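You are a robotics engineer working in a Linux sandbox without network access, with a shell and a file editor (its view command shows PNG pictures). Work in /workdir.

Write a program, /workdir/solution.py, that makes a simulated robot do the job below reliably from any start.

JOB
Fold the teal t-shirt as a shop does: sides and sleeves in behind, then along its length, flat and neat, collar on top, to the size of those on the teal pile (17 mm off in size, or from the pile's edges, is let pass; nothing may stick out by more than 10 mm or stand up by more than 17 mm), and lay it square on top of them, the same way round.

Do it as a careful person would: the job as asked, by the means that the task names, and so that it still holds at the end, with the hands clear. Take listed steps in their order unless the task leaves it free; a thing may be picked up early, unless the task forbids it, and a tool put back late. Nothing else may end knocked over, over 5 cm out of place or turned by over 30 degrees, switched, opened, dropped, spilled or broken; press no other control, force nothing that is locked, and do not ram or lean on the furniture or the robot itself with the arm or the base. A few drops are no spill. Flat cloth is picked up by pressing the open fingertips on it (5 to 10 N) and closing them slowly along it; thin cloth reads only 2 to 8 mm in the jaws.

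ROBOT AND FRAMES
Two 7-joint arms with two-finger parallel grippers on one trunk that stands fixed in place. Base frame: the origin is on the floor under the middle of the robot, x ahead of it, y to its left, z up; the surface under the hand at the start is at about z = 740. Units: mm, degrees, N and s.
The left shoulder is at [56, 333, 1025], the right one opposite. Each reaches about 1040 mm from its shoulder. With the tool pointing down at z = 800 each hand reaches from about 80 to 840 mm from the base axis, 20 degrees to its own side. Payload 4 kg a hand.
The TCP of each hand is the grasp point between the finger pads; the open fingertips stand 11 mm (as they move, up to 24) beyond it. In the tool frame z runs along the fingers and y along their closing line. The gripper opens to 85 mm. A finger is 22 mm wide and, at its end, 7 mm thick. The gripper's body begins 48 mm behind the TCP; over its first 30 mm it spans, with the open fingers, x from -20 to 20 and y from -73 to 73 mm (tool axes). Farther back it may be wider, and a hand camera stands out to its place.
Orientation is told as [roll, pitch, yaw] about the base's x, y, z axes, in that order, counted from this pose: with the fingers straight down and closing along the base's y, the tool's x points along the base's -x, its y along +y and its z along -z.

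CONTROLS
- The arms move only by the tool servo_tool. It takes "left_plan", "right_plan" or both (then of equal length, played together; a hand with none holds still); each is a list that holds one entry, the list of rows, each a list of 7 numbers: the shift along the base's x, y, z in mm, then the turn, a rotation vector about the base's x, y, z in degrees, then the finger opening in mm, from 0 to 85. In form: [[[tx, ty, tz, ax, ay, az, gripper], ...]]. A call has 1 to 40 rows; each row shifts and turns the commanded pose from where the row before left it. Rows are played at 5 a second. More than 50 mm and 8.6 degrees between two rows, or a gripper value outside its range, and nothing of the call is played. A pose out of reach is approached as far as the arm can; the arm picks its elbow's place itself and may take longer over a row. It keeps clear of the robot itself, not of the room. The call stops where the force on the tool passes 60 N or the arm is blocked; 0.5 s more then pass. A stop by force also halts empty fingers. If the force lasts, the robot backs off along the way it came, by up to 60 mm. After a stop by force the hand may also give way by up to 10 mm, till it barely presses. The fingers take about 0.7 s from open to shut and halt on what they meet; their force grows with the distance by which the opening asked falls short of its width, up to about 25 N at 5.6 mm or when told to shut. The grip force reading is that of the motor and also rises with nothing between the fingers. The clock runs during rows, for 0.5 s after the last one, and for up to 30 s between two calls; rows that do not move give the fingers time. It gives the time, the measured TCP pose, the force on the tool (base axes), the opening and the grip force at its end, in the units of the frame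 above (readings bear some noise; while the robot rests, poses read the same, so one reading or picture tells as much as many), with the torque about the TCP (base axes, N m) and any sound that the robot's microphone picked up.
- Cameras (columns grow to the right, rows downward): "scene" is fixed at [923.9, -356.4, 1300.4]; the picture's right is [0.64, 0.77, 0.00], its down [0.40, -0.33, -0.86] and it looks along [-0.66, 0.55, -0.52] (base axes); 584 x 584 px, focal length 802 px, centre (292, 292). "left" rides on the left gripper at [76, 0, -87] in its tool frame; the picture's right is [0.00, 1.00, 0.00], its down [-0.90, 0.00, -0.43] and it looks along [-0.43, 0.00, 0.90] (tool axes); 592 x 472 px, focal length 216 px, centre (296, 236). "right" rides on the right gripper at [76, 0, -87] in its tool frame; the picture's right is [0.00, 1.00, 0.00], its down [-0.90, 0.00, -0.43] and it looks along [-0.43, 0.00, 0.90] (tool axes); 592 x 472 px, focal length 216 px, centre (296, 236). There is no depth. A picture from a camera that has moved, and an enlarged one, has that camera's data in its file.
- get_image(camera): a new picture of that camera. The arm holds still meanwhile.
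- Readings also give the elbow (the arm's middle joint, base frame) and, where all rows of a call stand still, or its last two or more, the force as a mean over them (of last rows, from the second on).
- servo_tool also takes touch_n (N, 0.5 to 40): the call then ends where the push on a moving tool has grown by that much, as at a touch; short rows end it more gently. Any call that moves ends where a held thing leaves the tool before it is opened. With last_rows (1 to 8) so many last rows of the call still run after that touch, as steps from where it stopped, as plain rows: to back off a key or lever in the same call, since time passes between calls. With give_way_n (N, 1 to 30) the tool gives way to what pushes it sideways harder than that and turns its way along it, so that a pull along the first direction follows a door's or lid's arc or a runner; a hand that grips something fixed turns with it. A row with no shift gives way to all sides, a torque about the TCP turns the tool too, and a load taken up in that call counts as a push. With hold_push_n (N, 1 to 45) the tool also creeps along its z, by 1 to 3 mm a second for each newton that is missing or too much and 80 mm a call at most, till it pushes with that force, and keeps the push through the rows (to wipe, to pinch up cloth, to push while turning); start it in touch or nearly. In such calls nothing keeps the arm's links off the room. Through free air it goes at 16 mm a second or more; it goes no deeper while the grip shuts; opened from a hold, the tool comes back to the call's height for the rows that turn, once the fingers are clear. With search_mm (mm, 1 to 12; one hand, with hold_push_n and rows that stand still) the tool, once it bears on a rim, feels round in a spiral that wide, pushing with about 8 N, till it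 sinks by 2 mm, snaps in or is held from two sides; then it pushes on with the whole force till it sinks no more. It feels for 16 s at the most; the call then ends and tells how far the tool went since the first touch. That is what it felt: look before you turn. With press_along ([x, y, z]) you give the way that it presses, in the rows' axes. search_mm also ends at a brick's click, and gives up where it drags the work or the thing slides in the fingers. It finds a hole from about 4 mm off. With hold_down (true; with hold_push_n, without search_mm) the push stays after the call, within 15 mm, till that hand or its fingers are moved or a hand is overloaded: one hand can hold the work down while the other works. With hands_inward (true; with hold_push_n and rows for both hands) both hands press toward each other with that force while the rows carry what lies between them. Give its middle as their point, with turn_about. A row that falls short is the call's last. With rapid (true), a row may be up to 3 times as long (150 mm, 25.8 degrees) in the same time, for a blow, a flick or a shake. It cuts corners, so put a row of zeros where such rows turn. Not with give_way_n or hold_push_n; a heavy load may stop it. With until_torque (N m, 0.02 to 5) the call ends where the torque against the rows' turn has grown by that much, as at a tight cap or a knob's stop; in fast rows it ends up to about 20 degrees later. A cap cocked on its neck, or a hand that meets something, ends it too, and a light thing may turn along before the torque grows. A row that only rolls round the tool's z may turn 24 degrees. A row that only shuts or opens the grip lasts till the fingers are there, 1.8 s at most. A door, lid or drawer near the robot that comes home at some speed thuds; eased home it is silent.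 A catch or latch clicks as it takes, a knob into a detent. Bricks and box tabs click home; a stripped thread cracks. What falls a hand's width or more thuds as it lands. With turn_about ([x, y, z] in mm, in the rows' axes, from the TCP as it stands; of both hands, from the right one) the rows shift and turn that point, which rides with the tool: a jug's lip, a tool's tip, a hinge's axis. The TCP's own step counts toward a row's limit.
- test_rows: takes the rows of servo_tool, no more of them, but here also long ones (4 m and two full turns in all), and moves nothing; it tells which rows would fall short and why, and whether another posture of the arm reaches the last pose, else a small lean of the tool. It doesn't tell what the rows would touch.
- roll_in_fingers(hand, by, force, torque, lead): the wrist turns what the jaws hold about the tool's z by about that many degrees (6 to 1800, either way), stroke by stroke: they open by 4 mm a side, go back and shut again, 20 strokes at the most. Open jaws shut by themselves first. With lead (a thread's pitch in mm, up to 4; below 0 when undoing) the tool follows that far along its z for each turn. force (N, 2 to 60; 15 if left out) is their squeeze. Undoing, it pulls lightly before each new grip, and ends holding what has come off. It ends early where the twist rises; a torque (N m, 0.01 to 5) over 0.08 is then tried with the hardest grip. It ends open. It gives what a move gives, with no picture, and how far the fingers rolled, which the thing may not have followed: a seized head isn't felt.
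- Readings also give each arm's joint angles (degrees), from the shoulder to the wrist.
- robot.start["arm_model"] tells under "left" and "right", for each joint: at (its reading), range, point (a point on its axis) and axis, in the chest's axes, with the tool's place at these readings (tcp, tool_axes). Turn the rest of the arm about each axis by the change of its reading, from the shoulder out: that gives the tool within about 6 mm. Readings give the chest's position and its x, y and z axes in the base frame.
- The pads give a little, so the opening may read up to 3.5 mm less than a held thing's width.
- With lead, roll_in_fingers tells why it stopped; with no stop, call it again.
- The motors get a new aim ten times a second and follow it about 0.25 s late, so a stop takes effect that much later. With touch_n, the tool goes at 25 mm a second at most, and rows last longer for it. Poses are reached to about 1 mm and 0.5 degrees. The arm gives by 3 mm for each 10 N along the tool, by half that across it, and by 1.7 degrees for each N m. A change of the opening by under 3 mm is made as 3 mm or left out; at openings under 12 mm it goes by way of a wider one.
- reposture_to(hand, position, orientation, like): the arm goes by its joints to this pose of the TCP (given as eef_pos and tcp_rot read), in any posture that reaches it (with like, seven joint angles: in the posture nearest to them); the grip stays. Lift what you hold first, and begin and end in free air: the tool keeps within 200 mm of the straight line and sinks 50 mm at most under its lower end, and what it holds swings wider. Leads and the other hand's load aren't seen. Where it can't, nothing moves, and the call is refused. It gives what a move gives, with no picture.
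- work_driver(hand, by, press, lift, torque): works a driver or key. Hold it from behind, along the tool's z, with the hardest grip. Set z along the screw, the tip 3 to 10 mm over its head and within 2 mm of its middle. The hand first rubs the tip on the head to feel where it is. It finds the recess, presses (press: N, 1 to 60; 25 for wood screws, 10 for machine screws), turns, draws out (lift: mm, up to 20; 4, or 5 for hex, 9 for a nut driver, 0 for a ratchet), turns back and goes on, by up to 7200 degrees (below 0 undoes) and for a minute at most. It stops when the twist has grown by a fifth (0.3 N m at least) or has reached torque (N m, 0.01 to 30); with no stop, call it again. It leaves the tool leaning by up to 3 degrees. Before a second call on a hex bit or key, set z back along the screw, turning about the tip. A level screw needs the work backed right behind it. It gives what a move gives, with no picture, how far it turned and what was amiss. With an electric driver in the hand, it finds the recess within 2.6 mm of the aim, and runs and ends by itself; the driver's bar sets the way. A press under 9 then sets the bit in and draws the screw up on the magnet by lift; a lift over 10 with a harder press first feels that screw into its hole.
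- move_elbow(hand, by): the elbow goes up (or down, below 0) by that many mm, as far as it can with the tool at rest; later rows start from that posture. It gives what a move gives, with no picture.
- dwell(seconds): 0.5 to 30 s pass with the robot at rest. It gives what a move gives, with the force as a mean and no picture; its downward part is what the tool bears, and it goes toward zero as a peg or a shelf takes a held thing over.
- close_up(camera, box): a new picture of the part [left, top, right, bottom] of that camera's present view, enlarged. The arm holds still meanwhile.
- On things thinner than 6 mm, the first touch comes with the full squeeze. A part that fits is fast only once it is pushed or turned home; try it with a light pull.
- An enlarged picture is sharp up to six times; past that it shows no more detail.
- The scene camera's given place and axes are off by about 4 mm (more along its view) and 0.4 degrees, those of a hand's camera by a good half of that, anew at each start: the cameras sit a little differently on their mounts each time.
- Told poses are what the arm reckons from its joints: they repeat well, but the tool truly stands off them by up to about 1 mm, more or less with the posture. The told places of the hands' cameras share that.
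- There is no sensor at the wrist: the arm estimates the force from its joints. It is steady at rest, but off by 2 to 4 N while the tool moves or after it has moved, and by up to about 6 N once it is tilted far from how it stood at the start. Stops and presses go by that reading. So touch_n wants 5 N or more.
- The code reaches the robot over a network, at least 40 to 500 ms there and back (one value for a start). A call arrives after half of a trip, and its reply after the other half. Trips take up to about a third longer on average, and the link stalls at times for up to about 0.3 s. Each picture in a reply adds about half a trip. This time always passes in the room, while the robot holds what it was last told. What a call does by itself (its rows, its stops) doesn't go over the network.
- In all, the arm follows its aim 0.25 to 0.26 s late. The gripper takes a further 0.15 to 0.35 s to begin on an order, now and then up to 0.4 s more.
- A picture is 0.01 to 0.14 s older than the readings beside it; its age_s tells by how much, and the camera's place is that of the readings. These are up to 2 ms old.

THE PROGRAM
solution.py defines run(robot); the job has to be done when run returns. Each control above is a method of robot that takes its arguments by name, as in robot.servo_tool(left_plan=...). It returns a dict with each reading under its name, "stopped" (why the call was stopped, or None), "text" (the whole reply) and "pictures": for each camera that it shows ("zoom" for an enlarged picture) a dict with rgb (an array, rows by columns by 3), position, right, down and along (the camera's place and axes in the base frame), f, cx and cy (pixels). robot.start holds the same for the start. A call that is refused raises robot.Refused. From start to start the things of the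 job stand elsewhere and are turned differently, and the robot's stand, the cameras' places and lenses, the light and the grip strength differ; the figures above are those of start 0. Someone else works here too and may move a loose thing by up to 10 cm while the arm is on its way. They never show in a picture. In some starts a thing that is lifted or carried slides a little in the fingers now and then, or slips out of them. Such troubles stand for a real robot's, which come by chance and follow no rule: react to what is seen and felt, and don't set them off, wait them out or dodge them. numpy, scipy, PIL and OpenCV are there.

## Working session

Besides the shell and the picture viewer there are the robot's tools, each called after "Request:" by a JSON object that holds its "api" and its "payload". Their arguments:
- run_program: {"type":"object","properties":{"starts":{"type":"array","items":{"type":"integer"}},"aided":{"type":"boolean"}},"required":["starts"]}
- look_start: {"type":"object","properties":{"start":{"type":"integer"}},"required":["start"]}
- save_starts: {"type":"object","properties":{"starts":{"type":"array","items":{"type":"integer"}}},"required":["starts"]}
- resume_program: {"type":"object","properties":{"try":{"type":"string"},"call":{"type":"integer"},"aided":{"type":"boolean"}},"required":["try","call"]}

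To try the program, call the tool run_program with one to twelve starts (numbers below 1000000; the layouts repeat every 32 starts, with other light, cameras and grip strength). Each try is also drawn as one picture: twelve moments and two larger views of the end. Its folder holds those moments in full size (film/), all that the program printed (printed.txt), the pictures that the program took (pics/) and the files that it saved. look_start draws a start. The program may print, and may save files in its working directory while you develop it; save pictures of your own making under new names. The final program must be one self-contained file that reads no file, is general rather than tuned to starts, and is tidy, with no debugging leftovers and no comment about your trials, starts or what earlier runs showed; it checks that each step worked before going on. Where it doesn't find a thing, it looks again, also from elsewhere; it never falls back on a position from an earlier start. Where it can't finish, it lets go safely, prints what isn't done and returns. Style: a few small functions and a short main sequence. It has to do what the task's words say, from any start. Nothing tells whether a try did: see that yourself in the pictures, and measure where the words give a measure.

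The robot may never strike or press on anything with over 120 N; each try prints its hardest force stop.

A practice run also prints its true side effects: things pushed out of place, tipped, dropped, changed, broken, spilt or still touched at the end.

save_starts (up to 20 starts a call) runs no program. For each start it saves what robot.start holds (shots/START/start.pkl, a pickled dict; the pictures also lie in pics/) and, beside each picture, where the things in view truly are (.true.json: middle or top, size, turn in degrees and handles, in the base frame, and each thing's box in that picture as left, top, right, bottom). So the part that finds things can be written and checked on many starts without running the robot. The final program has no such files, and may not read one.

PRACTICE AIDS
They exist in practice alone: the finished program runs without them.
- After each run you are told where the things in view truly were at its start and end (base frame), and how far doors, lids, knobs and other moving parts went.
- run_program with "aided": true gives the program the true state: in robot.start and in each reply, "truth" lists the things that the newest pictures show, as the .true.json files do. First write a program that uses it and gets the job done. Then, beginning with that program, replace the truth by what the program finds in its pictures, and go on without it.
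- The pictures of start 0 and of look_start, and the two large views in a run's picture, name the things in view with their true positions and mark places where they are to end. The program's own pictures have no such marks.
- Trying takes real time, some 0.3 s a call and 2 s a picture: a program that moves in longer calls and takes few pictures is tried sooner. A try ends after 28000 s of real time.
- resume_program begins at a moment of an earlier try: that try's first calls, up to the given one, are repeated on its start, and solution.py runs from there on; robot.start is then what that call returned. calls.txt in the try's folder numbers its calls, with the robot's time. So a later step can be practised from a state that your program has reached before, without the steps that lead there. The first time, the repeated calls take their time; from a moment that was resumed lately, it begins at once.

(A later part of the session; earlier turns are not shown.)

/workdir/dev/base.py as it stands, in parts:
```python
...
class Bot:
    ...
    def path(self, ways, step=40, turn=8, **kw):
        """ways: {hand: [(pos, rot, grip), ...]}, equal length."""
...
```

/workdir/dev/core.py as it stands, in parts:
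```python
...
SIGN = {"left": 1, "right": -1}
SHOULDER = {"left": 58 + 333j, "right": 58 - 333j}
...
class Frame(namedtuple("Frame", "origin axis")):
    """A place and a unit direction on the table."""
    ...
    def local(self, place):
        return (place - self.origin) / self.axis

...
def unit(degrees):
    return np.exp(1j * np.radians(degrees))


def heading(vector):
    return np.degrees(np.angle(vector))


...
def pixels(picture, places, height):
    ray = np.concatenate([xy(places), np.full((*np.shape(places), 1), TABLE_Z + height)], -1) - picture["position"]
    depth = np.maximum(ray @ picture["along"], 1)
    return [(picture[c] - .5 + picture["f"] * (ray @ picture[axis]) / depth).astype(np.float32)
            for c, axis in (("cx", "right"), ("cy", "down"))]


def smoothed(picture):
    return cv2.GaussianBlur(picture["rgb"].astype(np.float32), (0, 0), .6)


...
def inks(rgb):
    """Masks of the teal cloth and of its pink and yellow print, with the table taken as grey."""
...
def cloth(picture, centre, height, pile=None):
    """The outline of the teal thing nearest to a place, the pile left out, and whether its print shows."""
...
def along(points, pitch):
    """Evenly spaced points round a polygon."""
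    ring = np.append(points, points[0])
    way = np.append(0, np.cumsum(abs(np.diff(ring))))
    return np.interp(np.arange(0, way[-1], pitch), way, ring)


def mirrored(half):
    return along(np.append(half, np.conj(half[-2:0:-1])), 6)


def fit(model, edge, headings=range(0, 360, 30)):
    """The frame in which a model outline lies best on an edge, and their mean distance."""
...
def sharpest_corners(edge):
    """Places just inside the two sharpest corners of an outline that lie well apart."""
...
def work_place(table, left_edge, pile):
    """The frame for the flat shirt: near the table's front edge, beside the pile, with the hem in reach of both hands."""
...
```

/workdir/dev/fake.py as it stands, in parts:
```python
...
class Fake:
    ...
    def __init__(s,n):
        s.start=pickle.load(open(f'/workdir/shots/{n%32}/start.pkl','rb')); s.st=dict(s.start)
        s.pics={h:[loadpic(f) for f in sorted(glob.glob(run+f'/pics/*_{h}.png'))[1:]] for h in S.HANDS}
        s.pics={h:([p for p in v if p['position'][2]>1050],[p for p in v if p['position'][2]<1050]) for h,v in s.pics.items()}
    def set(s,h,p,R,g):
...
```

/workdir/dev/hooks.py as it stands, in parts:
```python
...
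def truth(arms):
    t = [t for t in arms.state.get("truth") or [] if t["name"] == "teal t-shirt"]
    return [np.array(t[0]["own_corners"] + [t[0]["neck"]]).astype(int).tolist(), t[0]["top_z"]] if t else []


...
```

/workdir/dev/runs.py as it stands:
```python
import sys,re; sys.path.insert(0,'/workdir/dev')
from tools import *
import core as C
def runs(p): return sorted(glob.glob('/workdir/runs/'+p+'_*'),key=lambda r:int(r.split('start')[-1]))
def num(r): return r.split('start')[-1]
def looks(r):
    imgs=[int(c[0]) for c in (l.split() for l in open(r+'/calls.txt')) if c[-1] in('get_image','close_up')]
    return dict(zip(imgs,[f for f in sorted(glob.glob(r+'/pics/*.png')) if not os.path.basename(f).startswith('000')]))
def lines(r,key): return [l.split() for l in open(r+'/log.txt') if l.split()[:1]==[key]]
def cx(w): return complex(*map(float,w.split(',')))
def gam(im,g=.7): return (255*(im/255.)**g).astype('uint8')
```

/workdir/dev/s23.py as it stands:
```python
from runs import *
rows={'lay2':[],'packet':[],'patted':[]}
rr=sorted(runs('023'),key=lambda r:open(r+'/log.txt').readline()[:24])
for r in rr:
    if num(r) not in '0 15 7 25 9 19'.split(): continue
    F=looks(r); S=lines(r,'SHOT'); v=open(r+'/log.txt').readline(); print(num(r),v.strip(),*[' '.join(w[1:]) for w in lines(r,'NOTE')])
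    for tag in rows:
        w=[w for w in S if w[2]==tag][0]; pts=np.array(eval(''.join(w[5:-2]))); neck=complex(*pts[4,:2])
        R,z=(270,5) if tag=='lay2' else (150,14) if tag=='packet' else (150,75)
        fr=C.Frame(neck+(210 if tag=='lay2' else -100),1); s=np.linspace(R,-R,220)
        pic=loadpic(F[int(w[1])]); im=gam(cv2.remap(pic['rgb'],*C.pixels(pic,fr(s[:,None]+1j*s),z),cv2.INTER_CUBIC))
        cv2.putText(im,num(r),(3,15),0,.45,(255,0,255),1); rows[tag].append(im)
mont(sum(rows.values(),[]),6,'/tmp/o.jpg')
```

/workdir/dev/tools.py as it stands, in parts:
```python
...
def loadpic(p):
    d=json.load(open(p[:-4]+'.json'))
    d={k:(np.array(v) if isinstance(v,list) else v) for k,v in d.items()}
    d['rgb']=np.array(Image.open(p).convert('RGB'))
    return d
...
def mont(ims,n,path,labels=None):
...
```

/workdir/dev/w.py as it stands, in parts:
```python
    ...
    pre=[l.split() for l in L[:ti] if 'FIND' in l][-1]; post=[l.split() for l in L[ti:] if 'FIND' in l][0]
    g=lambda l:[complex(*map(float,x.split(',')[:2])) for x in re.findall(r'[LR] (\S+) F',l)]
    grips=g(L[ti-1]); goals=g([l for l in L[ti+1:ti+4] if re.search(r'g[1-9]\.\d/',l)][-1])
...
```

View /tmp/o.jpg

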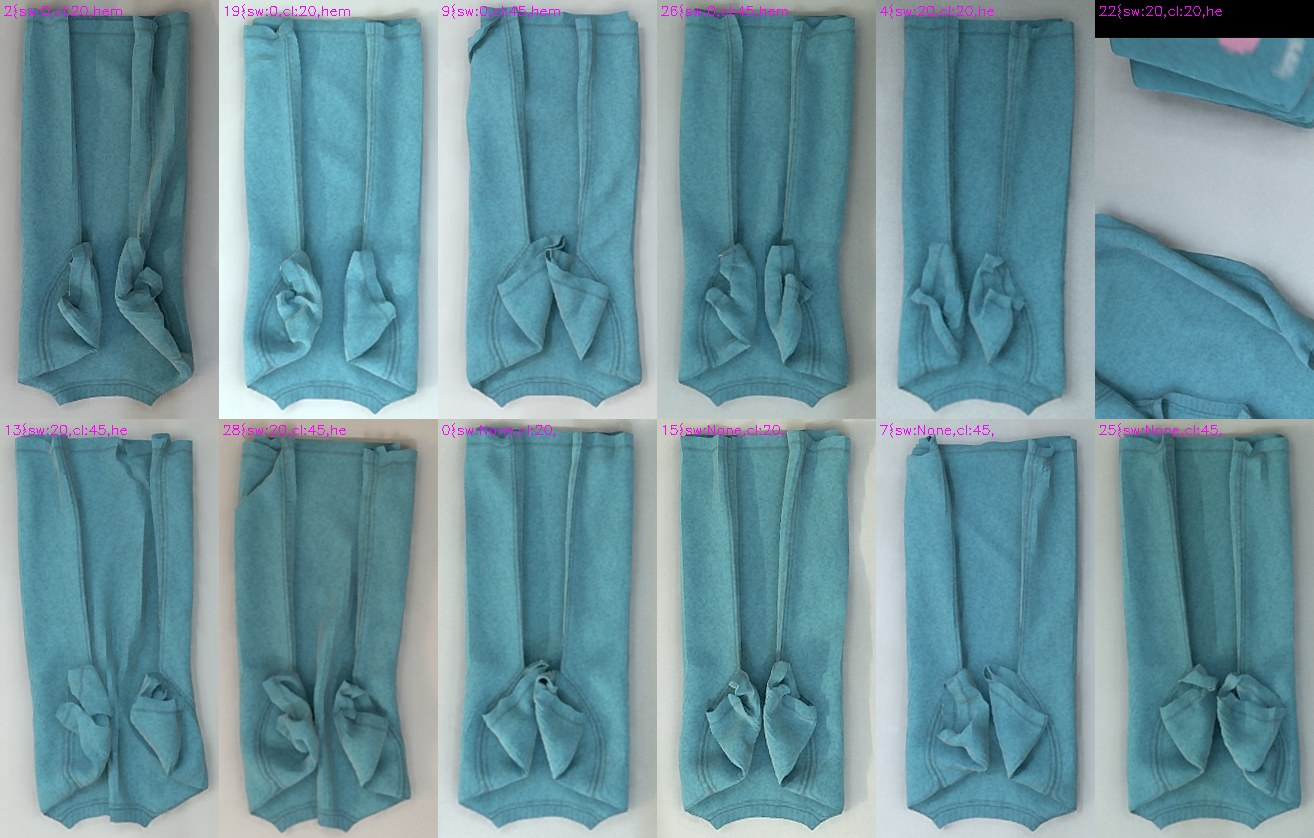

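```bash
cd /workdir/dev; sed -i "s/pts=np.array(eval(''.join(w\[5:-2\])))/pts=np.array(eval(re.search(r'\\\\[\\\\[.*\\\\]\\\\]',''.join(w)).group(0)))/" s23.py; python3 s23.py; sed -n 9,60p m6.py | cut -c1-200 | grep -n -i "pat\|place" 
```

```text
19 {'sw': 0, 'cl': 20, 'hem': 38, 'cuff': 36, 'H': 70, 'wipe1': 15, 'bite2': 35, 'sweep': 0.6, 'lean': 22, 'wipe2': 0} P 228x196 half 85.5 
9 {'sw': 0, 'cl': 45, 'hem': 32, 'cuff': 32, 'H': 110, 'wipe1': 0, 'bite2': 34, 'sweep': 1, 'lean': 16, 'wipe2': 15} P 235x198 half 88.9 
0 {'sw': None, 'cl': 20, 'hem': 38, 'cuff': 36, 'H': 70, 'wipe1': 0, 'bite2': 40, 'sweep': 0.6, 'lean': 16, 'wipe2': 0} P 228x187 half 75.8 
15 {'sw': None, 'cl': 20, 'hem': 32, 'cuff': 32, 'H': 110, 'wipe1': 0, 'bite2': 50, 'sweep': 0.3, 'lean': 12, 'wipe2': 15} P 227x191 half 62.4 
7 {'sw': None, 'cl': 45, 'hem': 38, 'cuff': 36, 'H': 90, 'wipe1': 15, 'bite2': 45, 'sweep': 0, 'lean': 16, 'wipe2': 0} P 215x196 half 79.6 
25 {'sw': None, 'cl': 45, 'hem': 32, 'cuff': 32, 'H': 70, 'wipe1': 15, 'bite2': 35, 'sweep': 0, 'lean': 12, 'wipe2': 0} P 231x190 half 84.3 redo stopped in row 11 (right hand): the arm was blocked (upper a 
```

View /tmp/o.jpg

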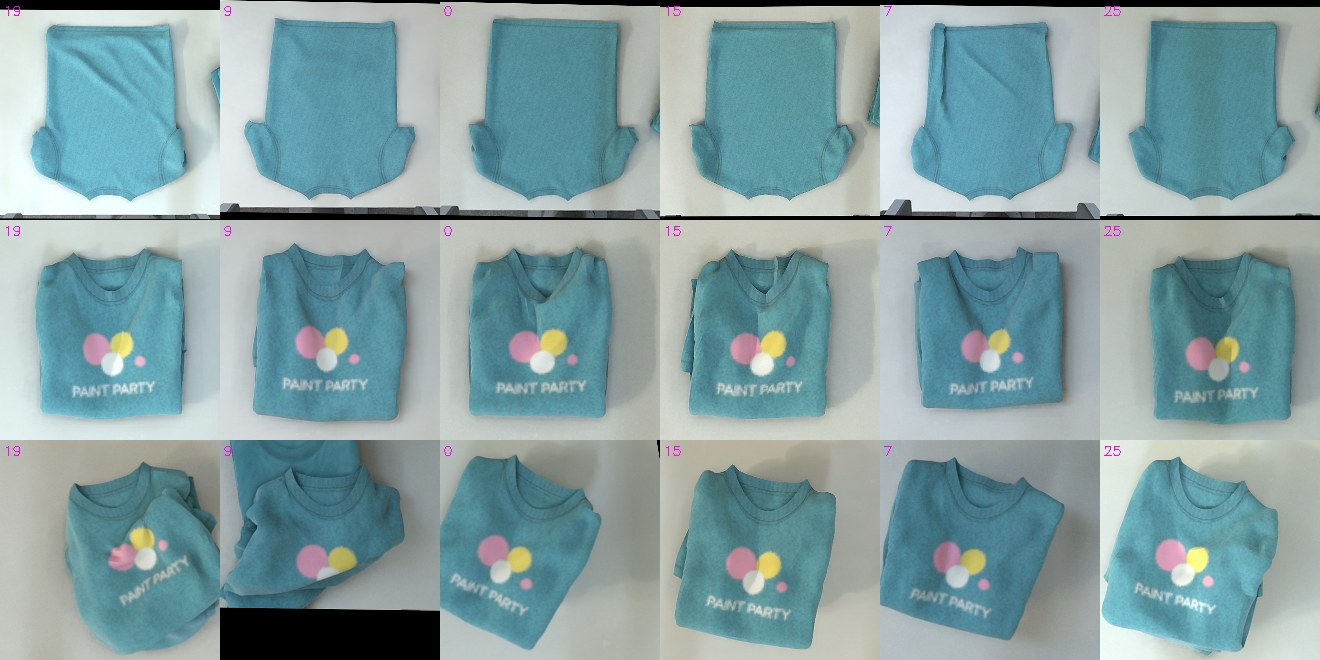

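```bash
cd /workdir/dev; cat > hp.py <<'E'
from runs import *
import pickle
H=[]
for p in ('012','014','018','023','025','026','027'):
  for r in runs(p):
    try:
        fs=[f for f in sorted(glob.glob(r+'/pics/*_left.png'))+sorted(glob.glob(r+'/pics/*_right.png')) if not os.path.basename(f).startswith('000')]
        fs=sorted(fs,key=os.path.basename)[:6]
        n=int(num(r)); tj=json.load(open(glob.glob(f'/workdir/shots/{n%32}/pics/*scene.true.json')[0]))
        tj=tj if isinstance(tj,list) else tj['things']
        t=[t for t in tj if t['name']=='teal t-shirt']
        if not t: continue
        c=complex(*t[0]['centre'][:2]); pl=[t for t in tj if t['name'].startswith('folded')]
        pile=C.Frame(complex(*pl[0]['centre'][:2]),C.unit(pl[0]['yaw']+90)) if pl else None
        best=None
        for f in fs[:4]:
            pic=loadpic(f); d=abs(complex(*pic['position'][:2])-c)
            if pic['position'][2]>1000 and (best is None or d<best[0]): best=(d,f,pic)
        e=C.cloth(best[2],c,12,pile)[0]
        if np.ptp(e.real)<270 and best[0]<200: H.append((p+'/'+num(r),e,c,best[1]))
    except Exception as ex: print(r,repr(ex)[:80])
pickle.dump(H,open('/tmp/heaps.pkl','wb')); print(len(H))
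E
python3 hp.py 2>&1 | tail -8
```

```text
73
```

```bash
cd /workdir/dev; cat > hp2.py <<'E'
from runs import *
import pickle
H=pickle.load(open('/tmp/heaps.pkl','rb'))
def new(edge,lam,K=16):
    edge=C.along(edge,2)
    ahead,behind=(np.roll(edge,k)-edge for k in (-K,K))
    turn=C.heading(ahead/-behind); turn*=np.sign(turn.sum())
    peak=turn>=np.max([np.roll(turn,k) for k in range(-10,11)],0)
    t=np.where(peak,turn,-999)
    sc=t[:,None]+t+lam*abs(edge[:,None]-edge)
    i=sorted(np.unravel_index(sc.argmax(),sc.shape),key=lambda i:-edge[i].imag)
    return edge,i,turn,peak
ims=[]
for name,e,c,f in H:
    e2,i,turn,peak=new(e,float(sys.argv[1]),int(sys.argv[2])); old=C.sharpest_corners(e)
    im=np.full((130,130,3),255,'uint8'); px=lambda q:(int(65-(q-e.mean()).imag/2.1),int(65-(q-e.mean()).real/2.1))
    cv2.polylines(im,[np.array([px(q) for q in e])],True,(0,120,120))
    for q in old: cv2.circle(im,px(q),3,(255,0,0),-1)
    for k in i: cv2.circle(im,px(e2[k]),4,(0,0,255),1)
    for k in np.where(peak&(turn>45))[0]: cv2.putText(im,'%d'%turn[k],tuple(np.add(px(e.mean()+(e2[k]-e.mean())*.6),(-8,4)).tolist()),0,.3,(0,0,0),1)
    cv2.putText(im,name,(2,126),0,.33,(255,0,255),1); ims.append(im)
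mont(ims[-60:],10,'/tmp/o.jpg')
E
python3 hp2.py .5 16
```

```text
(no output)
```

View /tmp/o.jpg

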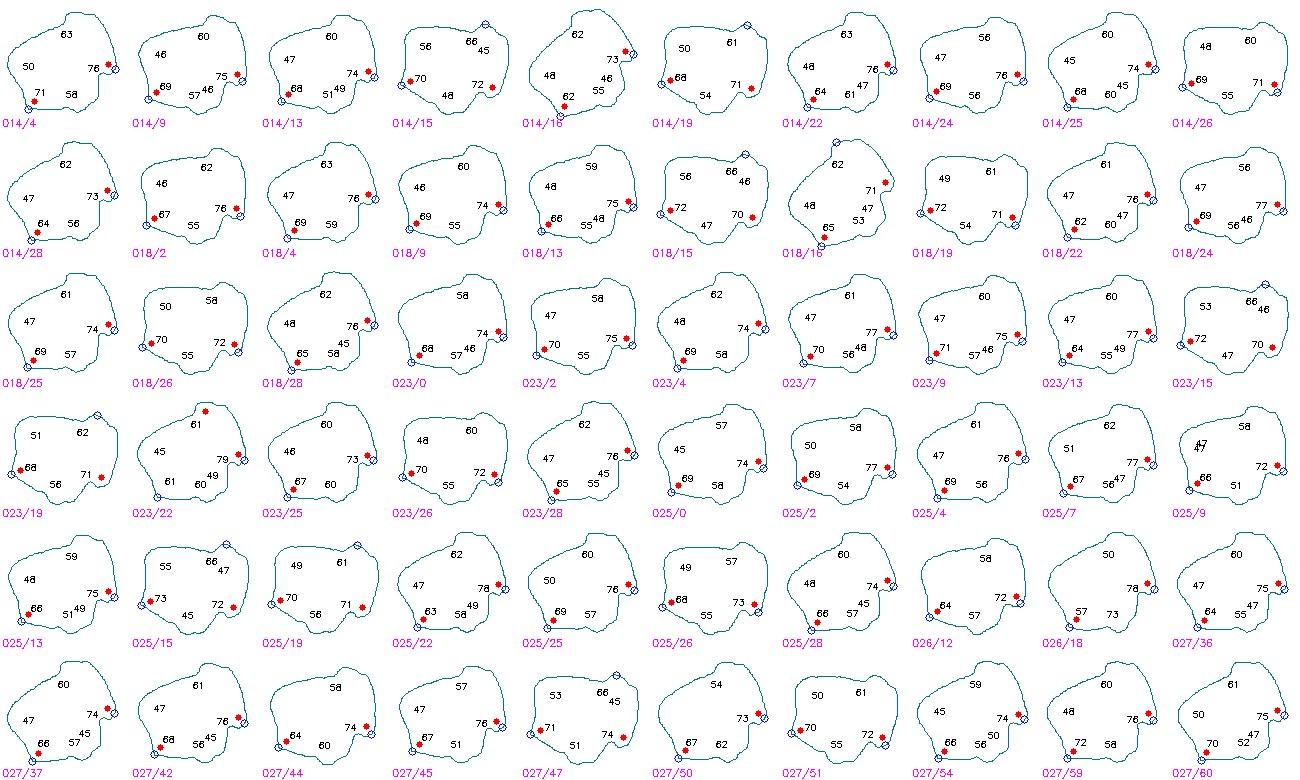

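```bash
cd /workdir/dev; cat > hp3.py <<'E'
from runs import *
import pickle
H=pickle.load(open('/tmp/heaps.pkl','rb'))
for r in runs('027'):
    w=[w for w in lines(r,'FIND') if w[4]=='z12' or w[5]=='z12'][0]; pl=lines(r,'pile')[0]
    pic=loadpic(looks(r)[int(w[1])]); H.append(('F'+num(r),C.cloth(pic,cx(w[3]),12,C.Frame(cx(pl[1]),C.unit(float(pl[2]))))[0],0,0))
ref=[e for n,e,_,_ in H if n=='025/0'][0]; ref=C.along(ref,5); rc=np.array(C.sharpest_corners(ref)); m=ref.mean()
G=[]
for n,e,_,_ in H:
    fr,err=C.fit(ref-m,e,(-25,0,25)); G.append((fr(rc-m),err))
pickle.dump((H,G),open('/tmp/heaps2.pkl','wb'))
for K in (8,10,12,16,20):
  for lam in (0,.1,.2,.3):
    ms=[]
    for (n,e,_,_),(g,err) in zip(H,G):
        edge=C.along(e,2); ahead,behind=(np.roll(edge,k)-edge for k in (-K,K))
        turn=C.heading(ahead/-behind); turn*=np.sign(turn.sum())
        sc=np.where(abs(edge[:,None]-edge)>130,turn[:,None]+turn+lam*(edge.imag[:,None]-edge.imag),-999)
        good=(abs(edge-g[0])<40)[:,None]&(abs(edge-g[1])<40); good|=good.T
        ms.append((sc[good].max()-sc[~good].max(),n))
    ms.sort(); print(K,lam,*['%s:%.0f'%(n,m) for m,n in ms[:6]],'med %.0f'%ms[len(ms)//2][0])
E
python3 hp3.py
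```

```text
8 0 F44:-16 014/25:-1 F36:0 026/12:2 023/25:2 018/28:2 med 7
8 0.1 F44:-12 F51:2 025/15:2 018/19:2 023/19:3 014/19:4 med 12
8 0.2 F44:-7 F51:-2 018/19:-1 025/15:-1 023/19:-1 014/19:0 med 16
8 0.3 F51:-6 018/19:-5 025/15:-5 023/19:-5 014/19:-4 F44:-3 med 17
10 0 F44:-20 023/25:-2 F58:-1 012/16:-1 014/25:-1 014/2:-1 med 4
10 0.1 F44:-16 023/15:-0 025/15:0 F47:1 F58:1 023/19:1 med 10
10 0.2 F44:-11 023/15:-4 023/19:-3 018/15:-2 014/19:-2 025/15:-1 med 15
10 0.3 023/15:-7 F44:-7 018/15:-6 023/19:-6 014/19:-6 025/15:-5 med 16
12 0 F44:-14 012/15:-2 012/4:-2 012/16:-1 023/22:-1 018/15:-1 med 5
12 0.1 F44:-9 012/15:-1 018/15:1 025/19:1 012/16:1 F47:2 med 12
12 0.2 F44:-5 023/15:0 012/15:1 018/15:2 025/19:3 F47:3 med 17
12 0.3 023/15:-3 018/15:-1 F44:-1 012/15:-1 012/16:1 F47:2 med 15
16 0 F44:-3 012/16:-1 F36:-0 023/22:-0 014/16:1 018/22:1 med 7
16 0.1 F44:1 012/16:2 014/16:4 023/15:6 018/15:6 018/16:7 med 15
16 0.2 012/16:0 014/16:1 018/16:4 F44:6 F36:6 018/22:6 med 13
16 0.3 012/16:-7 014/16:-5 018/16:-2 018/22:2 F36:2 014/28:2 med 12
20 0 F44:3 F36:5 012/16:6 023/22:6 025/22:7 018/22:7 med 12
20 0.1 012/16:2 014/16:4 F36:4 018/16:4 023/22:4 018/22:5 med 11
20 0.2 012/16:-5 014/16:-3 018/16:-3 F36:-0 023/22:0 012/28:0 med 9
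20 0.3 012/16:-11 014/16:-10 018/16:-9 012/28:-5 F36:-5 018/28:-4 med 7
```

```bash
cd /workdir/dev; cat > hp4.py <<'E'
from runs import *
import pickle
H,G=pickle.load(open('/tmp/heaps2.pkl','rb'))
for K in (17,18,19,20,22,24):
  for lam in (0,.05,.1):
    ms=[];d=[]
    for (n,e,_,_),(g,err) in zip(H,G):
        edge=C.along(e,2); ahead,behind=(np.roll(edge,k)-edge for k in (-K,K))
        turn=C.heading(ahead/-behind); turn*=np.sign(turn.sum())
        sc=np.where(abs(edge[:,None]-edge)>130,turn[:,None]+turn+lam*(edge.imag[:,None]-edge.imag),-999)
        good=(abs(edge-g[0])<40)[:,None]&(abs(edge-g[1])<40); good|=good.T
        ms.append((sc[good].max()-sc[~good].max(),n))
        i=sorted(np.unravel_index(sc.argmax(),sc.shape),key=lambda i:-edge[i].imag)
        p=np.array([edge[i]+s*C.unit(C.heading(ahead[i]+behind[i])) for i,s in zip(i,(21,18))])
        d.append(abs(p-C.sharpest_corners(e)))
    ms.sort(); print(K,lam,*['%s:%.0f'%(n,m) for m,n in ms[:5]],'med %.0f'%ms[len(ms)//2][0],'shift',np.percentile(d,[50,90],axis=0).round(1).tolist())
E
python3 hp4.py; sed -n 8,22p ../runs/027_start44/log.txt | cut -c1-200 | head -5; grep -n "FIND" ../runs/027_start44/log.txt | head -3 | cut -c1-120;  grep -n "FIND" ../runs/027_start50/log.txt | head -3 | cut -c1-120
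```

```text
17 0 F44:-2 012/16:-0 F36:0 023/22:1 018/22:2 med 7 shift [[0.2, 1.0], [1.6, 2.3]]
17 0.05 F44:0 012/16:1 F36:5 014/16:5 018/16:5 med 13 shift [[0.3, 1.0], [1.6, 2.3]]
17 0.1 F44:2 012/16:3 026/18:6 014/16:7 018/16:7 med 16 shift [[0.3, 1.0], [1.6, 2.3]]
18 0 F44:-1 023/22:1 F36:1 012/16:1 025/22:1 med 9 shift [[0.2, 1.4], [1.5, 2.4]]
18 0.05 F44:1 012/16:3 014/16:5 023/22:5 F36:6 med 14 shift [[0.2, 1.4], [1.5, 2.4]]
18 0.1 F44:3 014/16:4 012/16:4 026/18:6 018/22:8 med 14 shift [[0.2, 1.4], [1.5, 2.4]]
19 0 F44:0 F36:3 023/22:3 012/16:4 025/22:4 med 10 shift [[0.2, 1.1], [1.6, 3.5]]
19 0.05 F44:3 012/16:5 F36:7 023/22:7 014/16:7 med 14 shift [[0.2, 1.3], [1.6, 3.5]]
19 0.1 012/16:4 014/16:4 F44:5 F36:5 023/22:5 med 13 shift [[0.2, 1.3], [1.6, 3.5]]
20 0 F44:3 F36:5 012/16:6 023/22:6 025/22:7 med 12 shift [[0.3, 1.6], [1.6, 4.2]]
20 0.05 F44:5 012/16:6 F36:6 023/22:7 014/16:7 med 12 shift [[0.3, 1.6], [1.6, 4.2]]
20 0.1 012/16:2 014/16:4 F36:4 018/16:4 023/22:4 med 11 shift [[0.3, 1.8], [1.6, 4.3]]
22 0 012/16:4 026/18:5 018/22:5 023/22:5 014/16:6 med 10 shift [[0.4, 3.1], [1.9, 5.1]]
22 0.05 012/16:1 026/18:2 014/16:2 018/22:3 018/16:3 med 9 shift [[0.4, 3.1], [1.8, 5.1]]
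22 0.1 012/16:-3 014/16:-1 018/16:-0 026/18:0 018/22:1 med 8 shift [[0.5, 3.1], [1.9, 5.1]]
24 0 026/18:2 012/16:3 014/16:3 018/22:3 F44:4 med 8 shift [[0.4, 4.3], [1.7, 6.7]]
24 0.05 012/16:-1 014/16:-1 026/18:-0 018/22:1 025/22:2 med 7 shift [[0.4, 4.3], [1.7, 6.7]]
24 0.1 012/16:-4 014/16:-4 026/18:-2 018/16:-1 018/22:-1 med 6 shift [[0.4, 4.3], [2.1, 6.7]]
7[28|48] L 418,-242,309,0,t29 F2,0,0 g85.3/0 j69,44,-2 R 498,-334,288,-0,t9 F-0,-1,-0 g85.3/0 j20,13,26  left hand SHORT: row 14 (row 14: the arm would meet the other arm; short by 19.0 mm and 1.0 deg
8[29|51] L 418,-242,309,0,t29 F2,0,0 g85.3/0 j69,44,-2  move_elbow
9[30|53] L 418,-242,309,0,t29 F2,0,0 g85.3/0 j69,44,-2 R 499,-333,290,-0,t9 F-1,1,1 g85.3/0 j20,13,26  left hand SHORT: row 1 (row 1: the arm would meet the other arm; short by 18.0 mm and 1.0 degrees
10[31|54] L 418,-242,309,0,t29 F2,0,0 g85.3/0 j69,44,-2  move_elbow
11[33|56] L 418,-242,309,0,t29 F2,0,0 g85.3/0 j69,44,-2 R 499,-333,290,-0,t9 F-1,0,1 g85.3/0 j20,13,26  left hand SHORT: row 1 (row 1: the arm would meet the other arm; short by 18.0 mm and 1.0 degree
5:  FIND 6 right 555,-660 h-0 z53 face True s -120..124 t -117..123 [[498, -241, 741], [483, -261, 741], [517, -323, 741
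21:  FIND 18 left 475,-260 h-0 z12 face True s -80..123 t -111..108 [[498, -241, 741], [483, -261, 741], [517, -323, 741
32:  FIND 28 left 515,-0 h-0 z5 face True s -162..225 t -166..132 [[520, -104, 742], [540, -119, 750], [737, -96, 751], 
5:  FIND 6 right 615,-625 h-0 z53 face True s -92..126 t -86..96 [[561, -181, 741], [552, -205, 741], [603, -255, 741], 
9:  FIND 8 left 535,-205 h-0 z12 face True s -70..140 t -106..120 [[561, -181, 741], [552, -205, 741], [603, -255, 741],
21:  FIND 19 left 545,-0 h-0 z5 face True s -142..126 t -186..169 [[665, 77, 755], [648, -161, 742], [468, -138, 741], [
```

```bash
cd /workdir/dev; cat > pl.py <<'E'
from runs import *
ims=[]
for r in runs('027'):
    if num(r) not in ('51','58'): continue
    F=looks(r); pl=lines(r,'pile')[0]; pile=C.Frame(cx(pl[1]),C.unit(float(pl[2]))); print(num(r),[p[1:] for p in lines(r,'pile')],lines(r,'work'))
    for w in lines(r,'FIND')[1:7]:
        pic=loadpic(F[int(w[1])]); s=np.linspace(200,-200,200); P=pile.origin+s[:,None]+1j*s
        im=gam(cv2.remap(pic['rgb'],*C.pixels(pic,P,55),cv2.INTER_CUBIC))
        for q in pile(C.mirrored(C.FOLDED))-pile.origin: cv2.circle(im,(int(100-q.imag/2),int(100-q.real/2)),0,(255,0,0),-1)
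        cv2.putText(im,num(r)+':'+w[1],(3,15),0,.45,(255,0,255),1); ims.append(im)
mont(ims,6,'/tmp/o.jpg')
E
python3 pl.py
```

```text
51 [['679,-207', '13.4'], ['691,-212', '-1.1']] [['work', '423,172', '-10.0']]
58 [['721,-262', '23.9'], ['725,-265', '14.4']] [['work', '429,123', '-8.0']]
```

View /tmp/o.jpg

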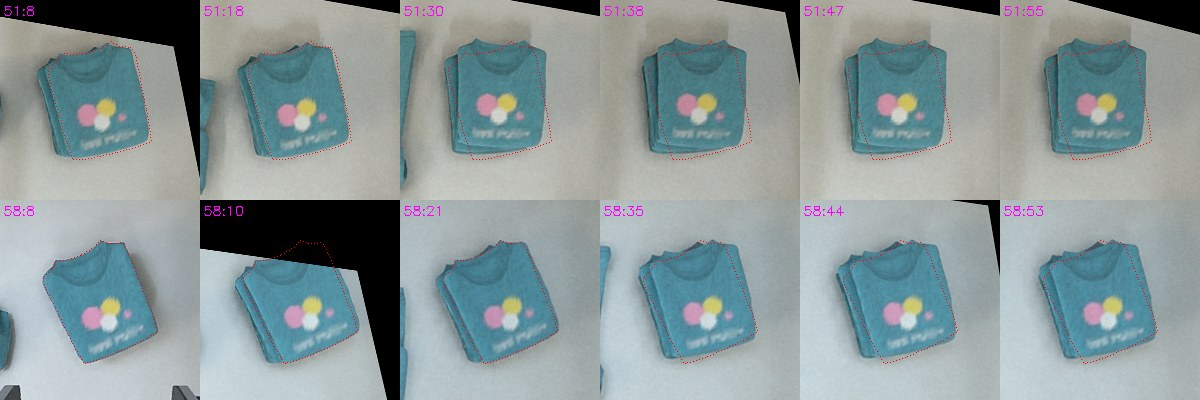

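```bash
cd /workdir/dev; python3 - <<'E'
import pickle
L=pickle.load(open('layouts.pkl','rb')); print(type(L), L[0] if not isinstance(L,dict) else list(L.items())[0])
E
cat t.py | head -30; sed -n 19,32p ../runs/027_start51/log.txt | cut -c1-250
```

```text
<class 'list'> (0, array([637., 127.]), [614.0, -264.0], -26.0, np.float64(0.0), np.float64(347.5), np.float64(669.5))

STARTS = [0, 2, 4, 7, 9, 13, 15, 19, 22, 25, 26, 28]
NAMES = "sw ds cuff H bite2 sweep ease lz wipe2"
TABLE = [
    (0, 0, 30, 55, 42, .6, 3, 22, 0),
    (15, 15, 30, 70, 42, .3, 8, 22, 0),
    (0, 15, 38, 85, 42, 0, 3, 22, 12),
    (15, 0, 38, 55, 46, 0, 8, 16, 0),
    (0, 0, 38, 70, 46, .3, 3, 16, 12),
    (15, 15, 38, 85, 42, .6, 8, 22, 12),
    (0, 15, 30, 55, 46, .3, 8, 22, 12),
    (15, 0, 30, 70, 42, 0, 3, 22, 0),
    (0, 0, 30, 85, 46, .3, 8, 16, 0),
    (15, 15, 30, 55, 42, .3, 3, 16, 12),
    (0, 15, 38, 70, 42, .6, 8, 28, 0),
    (15, 0, 38, 85, 46, 0, 3, 28, 0),
]


def finish(arms, strip, edge, pile, side):
    fold_length(arms, strip, edge)
    pic = look(arms, "left", strip(330), 440, side)
    shot(arms, "left", pic, strip(345), 170, "packet", 18)
    edge = cloth(pic, strip(330), 14, pile)[0]
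    packet, length, width = packet_frame(edge, strip)
    q = packet.local(edge)
    say("NOTE P", f"{length:.0f}x", *[f"{side_at(q, s, 1) - side_at(q, s, -1):.0f}" for s in (-85, -20, 55)])
    stack(arms, packet, packet.local(edge), pile)

    def result(tag):
17[58|1034] L 586,144,429,-10,t9 F1,-2,0 g85.1/0 j10,33,-28 R 497,-332,290,0,t9 F1,2,-0 g85.1/0 j9,12,12 
  FIND 18 left 644,133 h-10 z5 face True s -146..119 t -187..196 [[787, 238, 742], [720, -51, 742], [554, 10, 741], [578, 343, 744], [671, 117, 746]] 770.0
> spread 18
19[62|1040] L 766,225,23,-10,t11 F1,-1,-0 g35.5/0 j-3,66,-26 R 711,-42,22,-10,t11 F0,1,-0 g35.9/0 j28,61,9 
20[65|1073] L 767,225,-0,-10,t11 F-2,-0,7 g35.9/0 j-3,67,-25 R 711,-42,-0,-10,t11 F-2,-0,7 g35.9/1 j28,63,9 
21[67|1126] L 768,223,0,-10,t12 F1,-3,7 g2.5/44 j-3,67,-25 R 712,-40,1,-10,t12 F0,2,8 g2.5/44 j28,63,9 
22[68|1151] L 766,225,6,-10,t11 F1,-2,-2 g2.5/44 j-3,67,-25 R 711,-42,7,-10,t11 F1,1,1 g2.5/44 j28,62,9 
23[72|1234] L 765,225,274,-10,t11 F1,-1,-1 g2.5/44 j6,64,-23 R 710,-43,296,-11,t11 F0,0,-0 g2.5/44 j24,61,14  left hand SHORT: row 7 (row 7: joint 4 at its end (1 is at the shoulder); short by 31.0 mm and 0.0 degrees) right hand SHORT: row 7 (row 7: 
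24[73|1250] L 764,226,279,-10,t12 F1,-2,-0 g2.5/44 j5,63,-24 R 709,-43,300,-10,t12 F-0,-0,-1 g2.5/44 j24,61,15  left hand SHORT: row 1 (row 1: joint 4 at its end (1 is at the shoulder); short by 27.0 mm and 0.0 degrees) right hand SHORT: row 1 (row 1
25[75|1278] L 680,251,450,-10,t25 F0,-1,-0 g2.5/44 j-10,32,-30 R 638,10,449,-10,t31 F0,0,1 g2.5/44 j43,32,19 
26[77|1298] L 685,274,451,-10,t25 F0,-3,-0 g2.5/43 j-12,33,-30 R 634,-13,449,-10,t30 F1,3,0 g2.5/44 j41,29,18 STOP stopped in row 7 (left hand): the force on the tool changed by as much
27[82|1351] L 865,238,4,-10,t42 F-1,-2,0 g2.5/44 j-17,78,-34 R 817,-36,11,-10,t33 F-0,3,4 g2.5/44 j11,69,-4 
28[85|1380] L 852,257,115,-10,t42 F1,-2,0 g30.4/0 j-19,67,-34 R 805,-55,115,-10,t33 F1,0,2 g30.4/0 j10,59,-3 
29[88|1385] L 585,144,429,-10,t9 F1,-0,0 g85.1/0 j13,32,-18 R 498,-334,290,-0,t9 F1,0,1 g84.7/0 j5,12,7 
```

```bash
cd /workdir/dev; cat > lay.py <<'E'
import pickle,numpy as np,core as C
L=pickle.load(open('layouts.pkl','rb'))
def each():
  for n,heap,p,h,ta,front,left in L:
    ax=C.unit(ta); table=C.Frame(ax*front,ax); pile=C.Frame(complex(*p),C.unit(h))
    yield n,complex(*heap),pile,table,ax*(front+120+1j*left)
if __name__=='__main__':
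  for n,heap,pile,table,le in each():
    try: w=C.work_place(table,le,pile)
    except C.Trouble: print(n,'none'); continue
    q=w.local(pile(C.mirrored(C.FOLDED))); e=q[q.imag.argmax()]
    print(n,'heap %.0f,%.0f'%(heap.real,heap.imag),'table %.0f h%.0f'%(abs(table.origin),C.heading(table.axis)),'work %.0f,%.0f h%.0f'%(w.origin.real,w.origin.imag,C.heading(w.axis)),'pile at s%.0f t%.0f'%(e.real,e.imag),'to hem corner %.0f'%abs(q-(410-150j)).min(),
      'R hem %.0f Rcuff %.0f L %.0f'%(abs(w(435-65j)-C.SHOULDER['right']),abs(w(130+260j)-C.SHOULDER['right']),abs(w(425+140j)-C.SHOULDER['left'])),'left edge %.0f'%(table.local(le).imag-table.local(w(120)).imag))
E
python3 lay.py
```

```text
0 heap 637,127 table 348 h0 work 372,108 h0 pile at s187 t-255 to hem corner 184 R hem 839 Rcuff 830 L 744 left edge 561
1 heap 527,79 table 250 h0 work 290,93 h0 pile at s138 t-255 to hem corner 174 R hem 759 Rcuff 776 L 664 left edge 570
2 heap 536,100 table 298 h0 work 322,58 h0 pile at s223 t-255 to hem corner 202 R hem 772 Rcuff 761 L 703 left edge 552
3 none
4 heap 407,77 table 204 h0 work 290,147 h0 pile at s219 t-255 to hem corner 205 R hem 785 Rcuff 824 L 659 left edge 524
5 heap 527,-171 table 300 h0 work 326,0 h0 pile at s277 t-468 to hem corner 344 R hem 752 Rcuff 714 L 719 left edge 356
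6 heap 541,-62 table 350 h0 work 376,8 h0 pile at s236 t-255 to hem corner 151 R hem 801 Rcuff 749 L 765 left edge 509
7 heap 618,137 table 350 h0 work 374,45 h0 pile at s118 t-255 to hem corner 189 R hem 814 Rcuff 779 L 756 left edge 623
8 heap 631,-62 table 396 h0 work 420,0 h0 pile at s115 t-294 to hem corner 213 R hem 841 Rcuff 771 L 811 left edge 564
9 heap 480,50 table 298 h0 work 324,0 h0 pile at s280 t-304 to hem corner 192 R hem 750 Rcuff 713 L 717 left edge 568
10 heap 616,77 table 398 h0 work 424,89 h-4 pile at s265 t-246 to hem corner 156 R hem 860 Rcuff 846 L 811 left edge 590
11 heap 610,-33 table 398 h0 work 424,57 h0 pile at s139 t-255 to hem corner 186 R hem 864 Rcuff 817 L 802 left edge 504
12 heap 501,-271 table 250 h0 work 290,0 h0 pile at s300 t-536 to hem corner 402 R hem 719 Rcuff 695 L 685 left edge 320
13 heap 537,-34 table 114 h50 work 531,-65 h40 pile at s-201 t-23 to hem corner 459 R hem 984 Rcuff 684 L 709 left edge 300
14 heap 549,-19 table 298 h0 work 324,0 h0 pile at s205 t-303 to hem corner 173 R hem 750 Rcuff 713 L 717 left edge 568
15 heap 556,79 table 252 h0 work 290,207 h0 pile at s208 t-255 to hem corner 142 R hem 819 Rcuff 878 L 657 left edge 453
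16 heap 523,24 table 300 h0 work 324,126 h0 pile at s199 t-255 to hem corner 216 R hem 805 Rcuff 821 L 695 left edge 486
17 heap 422,-47 table 202 h0 work 290,15 h0 pile at s14 t-255 to hem corner 251 R hem 724 Rcuff 707 L 681 left edge 553
18 heap 573,-210 table 302 h0 work 326,0 h0 pile at s375 t-533 to hem corner 385 R hem 753 Rcuff 714 L 720 left edge 366
19 heap 655,86 table 398 h0 work 425,173 h-10 pile at s364 t-216 to hem corner 80 R hem 866 Rcuff 916 L 816 left edge 512
20 heap 621,-18 table 400 h0 work 427,128 h-8 pile at s249 t-239 to hem corner 159 R hem 859 Rcuff 881 L 819 left edge 458
21 heap 447,56 table 206 h0 work 290,105 h0 pile at s188 t-255 to hem corner 195 R hem 764 Rcuff 787 L 663 left edge 457
22 heap 482,-40 table 300 h0 work 326,11 h0 pile at s240 t-255 to hem corner 116 R hem 756 Rcuff 723 L 716 left edge 558
23 heap 553,33 table 350 h0 work 376,145 h0 pile at s296 t-255 to hem corner 154 R hem 858 Rcuff 863 L 744 left edge 470
24 heap 592,35 table 300 h0 work 324,44 h0 pile at s155 t-255 to hem corner 177 R hem 768 Rcuff 750 L 707 left edge 522
25 heap 492,0 table 250 h0 work 290,0 h0 pile at s226 t-257 to hem corner 166 R hem 719 Rcuff 695 L 685 left edge 516
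26 heap 626,41 table 400 h0 work 425,115 h-6 pile at s365 t-231 to hem corner 92 R hem 862 Rcuff 869 L 814 left edge 514
27 heap 472,214 table 252 h0 work 290,192 h0 pile at s262 t-255 to hem corner 170 R hem 810 Rcuff 864 L 657 left edge 526
28 heap 559,70 table 348 h0 work 373,210 h-6 pile at s223 t-246 to hem corner 163 R hem 858 Rcuff 918 L 753 left edge 466
29 heap 633,77 table 400 h0 work 426,117 h-6 pile at s204 t-251 to hem corner 126 R hem 863 Rcuff 870 L 815 left edge 555
30 heap 588,146 table 346 h0 work 372,75 h0 pile at s219 t-255 to hem corner 121 R hem 823 Rcuff 802 L 748 left edge 590
31 heap 581,58 table 348 h0 work 374,100 h0 pile at s216 t-255 to hem corner 174 R hem 836 Rcuff 824 L 746 left edge 564
```

```bash
cd /workdir/dev; cat > hb.py <<'E'
from runs import *
ims=[]
for r in runs(sys.argv[1]):
    if num(r) not in sys.argv[2].split(','): continue
    L=open(r+'/log.txt').read().split('\n'); F=looks(r)
    i=[k for k,l in enumerate(L) if l.startswith('> fold_length')][0]
    sw=[l.split() for l in L[:i] if 'FIND' in l][-1]; hem=C.cloth(loadpic(F[int(sw[1])]),cx(sw[3]),9)[0]
    k=[k for k,l in enumerate(L) if 'FIND' in l and ' z14 ' in l][0]; w=L[k].split()
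    print(num(r)); print(*[l[:150] for l in L[k+2:k+6]],sep='\n')
    fr=C.Frame(cx(w[3]),C.unit(float(w[4][1:]))); s=np.arange(150,-110,-1.); t=np.arange(130,-130,-1.)
    g=[complex(*map(float,x.split(',')[:2])) for x in re.findall(r'[LR] (\S+) F',L[k+4])]
    for ww,z in ((sw,9),(w,14)):
        pic=loadpic(F[int(ww[1])]); im=gam(cv2.remap(pic['rgb'],*C.pixels(pic,fr(s[:,None]+1j*t),z),cv2.INTER_CUBIC))
        for q in fr.local(hem)[::3]: cv2.circle(im,(int(130-q.imag),int(150-q.real)),0,(255,0,0),-1)
        for q in fr.local(np.array(g)): cv2.circle(im,(int(130-q.imag),int(150-q.real)),3,(255,255,0),-1)
        cv2.putText(im,num(r),(3,15),0,.5,(255,0,255),1); ims.append(im)
    n=[n for n in F if n>int(w[1])][0]; im=gam(loadpic(F[n])['rgb'])[130:390,166:426]; ims.append(im)
mont(ims,3,'/tmp/o.jpg')
E
python3 hb.py 027 42,58,51
```

```text
42
72[198|2280] L 838,130,38,-4,t26 F-3,1,1 g66.4/0 j5,69,-13 R 826,-8,39,-4,t28 F1,1,0 g66.8/0 j19,68,-5 
73[200|2305] L 837,130,0,-4,t26 F-0,0,5 g66.4/0 j5,72,-13 R 827,-10,-1,-4,t28 F-2,-1,8 g68.4/3 j19,71,-4 
74[202|2331] L 838,132,-1,-4,t26 F-1,1,8 g67.2/1 j5,72,-13 R 828,-11,-2,-4,t28 F-1,-1,9 g68.8/3 j19,71,-4 
75[206|2410] L 840,117,5,-4,t26 F-2,-1,10 g6.0/20 j6,72,-13 R 831,8,4,-4,t29 F0,3,10 g8.5/24 j20,72,-5 
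51
67[200|2346] L 840,161,41,-7,t26 F0,-2,0 g64.4/0 j2,70,-14 R 824,36,41,-7,t31 F-0,-1,1 g64.4/0 j30,69,15 
68[202|2378] L 841,165,-2,-7,t26 F0,0,7 g65.2/2 j2,72,-13 R 824,34,-1,-7,t30 F-2,-3,8 g65.2/3 j30,72,14 
69[205|2447] L 843,149,2,-7,t26 F1,-1,7 g6.8/19 j2,73,-14 R 830,50,4,-7,t32 F1,2,10 g8.0/12 j30,72,14 
70[206|2477] L 840,149,5,-7,t26 F1,-3,0 g6.5/18 j2,72,-14 R 828,48,7,-7,t31 F1,2,3 g7.6/11 j30,72,14 
58
74[218|2432] L 862,134,36,-9,t31 F0,0,1 g69.2/0 j-1,72,-30 R 840,-7,39,-9,t30 F-3,2,-1 g69.2/0 j28,69,21 
75[221|2465] L 864,137,-2,-9,t31 F1,1,8 g70.5/2 j-1,75,-29 R 841,-8,-2,-9,t30 F-4,-2,8 g70.9/3 j28,72,21 
76[223|2555] L 866,119,4,-9,t32 F0,-2,9 g6.5/13 j0,75,-29 R 848,10,3,-9,t31 F-2,4,11 g6.8/22 j29,73,20 
77[225|2626] L 864,120,8,-9,t31 F-1,-2,3 g4.8/26 j0,74,-28 R 846,9,6,-9,t31 F0,4,2 g6.1/21 j29,73,21 
```

View /tmp/o.jpg

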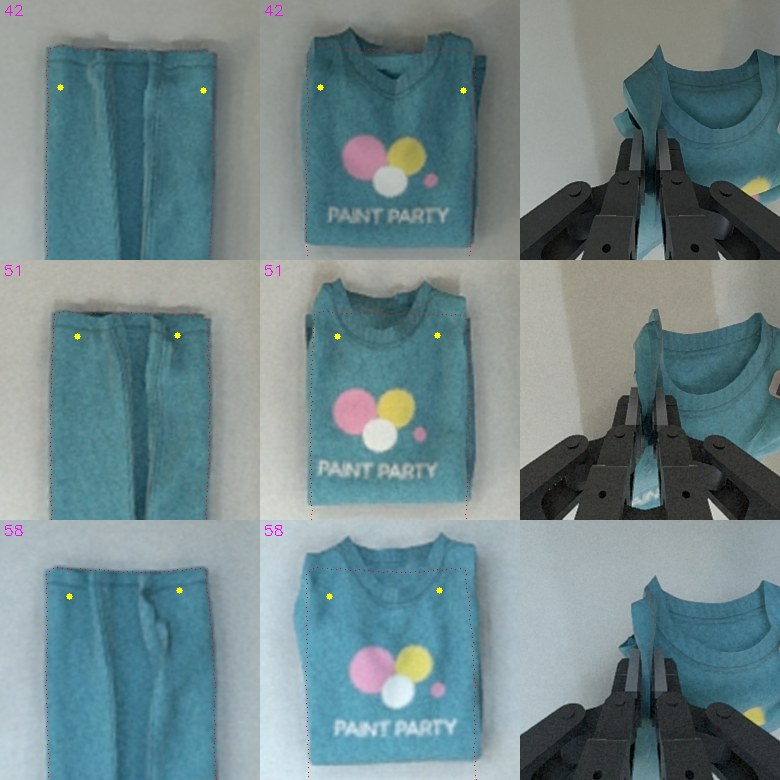

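```bash
cd /workdir/dev; cat > hb2.py <<'E'
from runs import *
ims=[]
for p in ('025','026','027'):
  for r in runs(p):
    for f in sorted(glob.glob(r+'/pics/*_left.png'))+sorted(glob.glob(r+'/pics/*_right.png')):
        d=json.load(open(f[:-4]+'.json'))
        if not 900<d['position'][2]<965: continue
        h='left' if 'left.png' in f else 'right'; pic=loadpic(f)
        teal=C.inks(C.smoothed(pic)[:330])[0][:,::C.SIGN[h]]
        a=[int(teal[y:y+15,225:276].sum()) for y in (262,277,292,307)]
        if sum(a)>8:
            print(p,num(r),os.path.basename(f),a); im=gam(pic['rgb'][:,::C.SIGN[h]])[170:350,200:340].copy(); cv2.putText(im,p+'/'+num(r)+h[0],(3,15),0,.45,(255,0,255),1); ims.append(cv2.resize(im,None,fx=1.3,fy=1.3))
mont(ims,7,'/tmp/o.jpg')
E
python3 hb2.py
```

```text
025 0 093_left.png [249, 165, 63, 0]
025 0 094_right.png [306, 242, 173, 19]
025 2 092_left.png [324, 193, 77, 0]
025 2 093_right.png [486, 426, 381, 134]
025 2 107_right.png [0, 0, 12, 16]
025 4 097_left.png [462, 352, 283, 78]
025 4 111_left.png [24, 0, 0, 0]
025 4 098_right.png [404, 354, 308, 88]
025 4 112_right.png [232, 173, 108, 0]
025 7 092_left.png [299, 251, 173, 14]
025 7 093_right.png [298, 218, 133, 2]
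025 9 093_left.png [330, 264, 156, 3]
025 9 094_right.png [429, 332, 275, 84]
025 13 108_left.png [581, 459, 506, 47]
025 13 109_right.png [406, 331, 233, 15]
025 13 124_right.png [13, 0, 0, 0]
025 15 098_left.png [503, 397, 338, 111]
025 15 099_right.png [568, 480, 440, 191]
025 22 091_left.png [377, 307, 256, 54]
025 22 106_left.png [278, 189, 136, 13]
025 22 092_right.png [466, 355, 297, 127]
025 22 107_right.png [362, 238, 193, 54]
025 25 093_left.png [420, 322, 243, 52]
025 25 094_right.png [462, 395, 339, 134]
025 26 097_left.png [343, 261, 197, 19]
025 26 112_left.png [217, 144, 71, 0]
025 26 098_right.png [430, 325, 272, 69]
027 42 104_left.png [45, 0, 0, 0]
027 42 118_left.png [18, 0, 0, 0]
027 50 107_left.png [10, 0, 0, 0]
027 58 106_left.png [29, 0, 0, 0]
```

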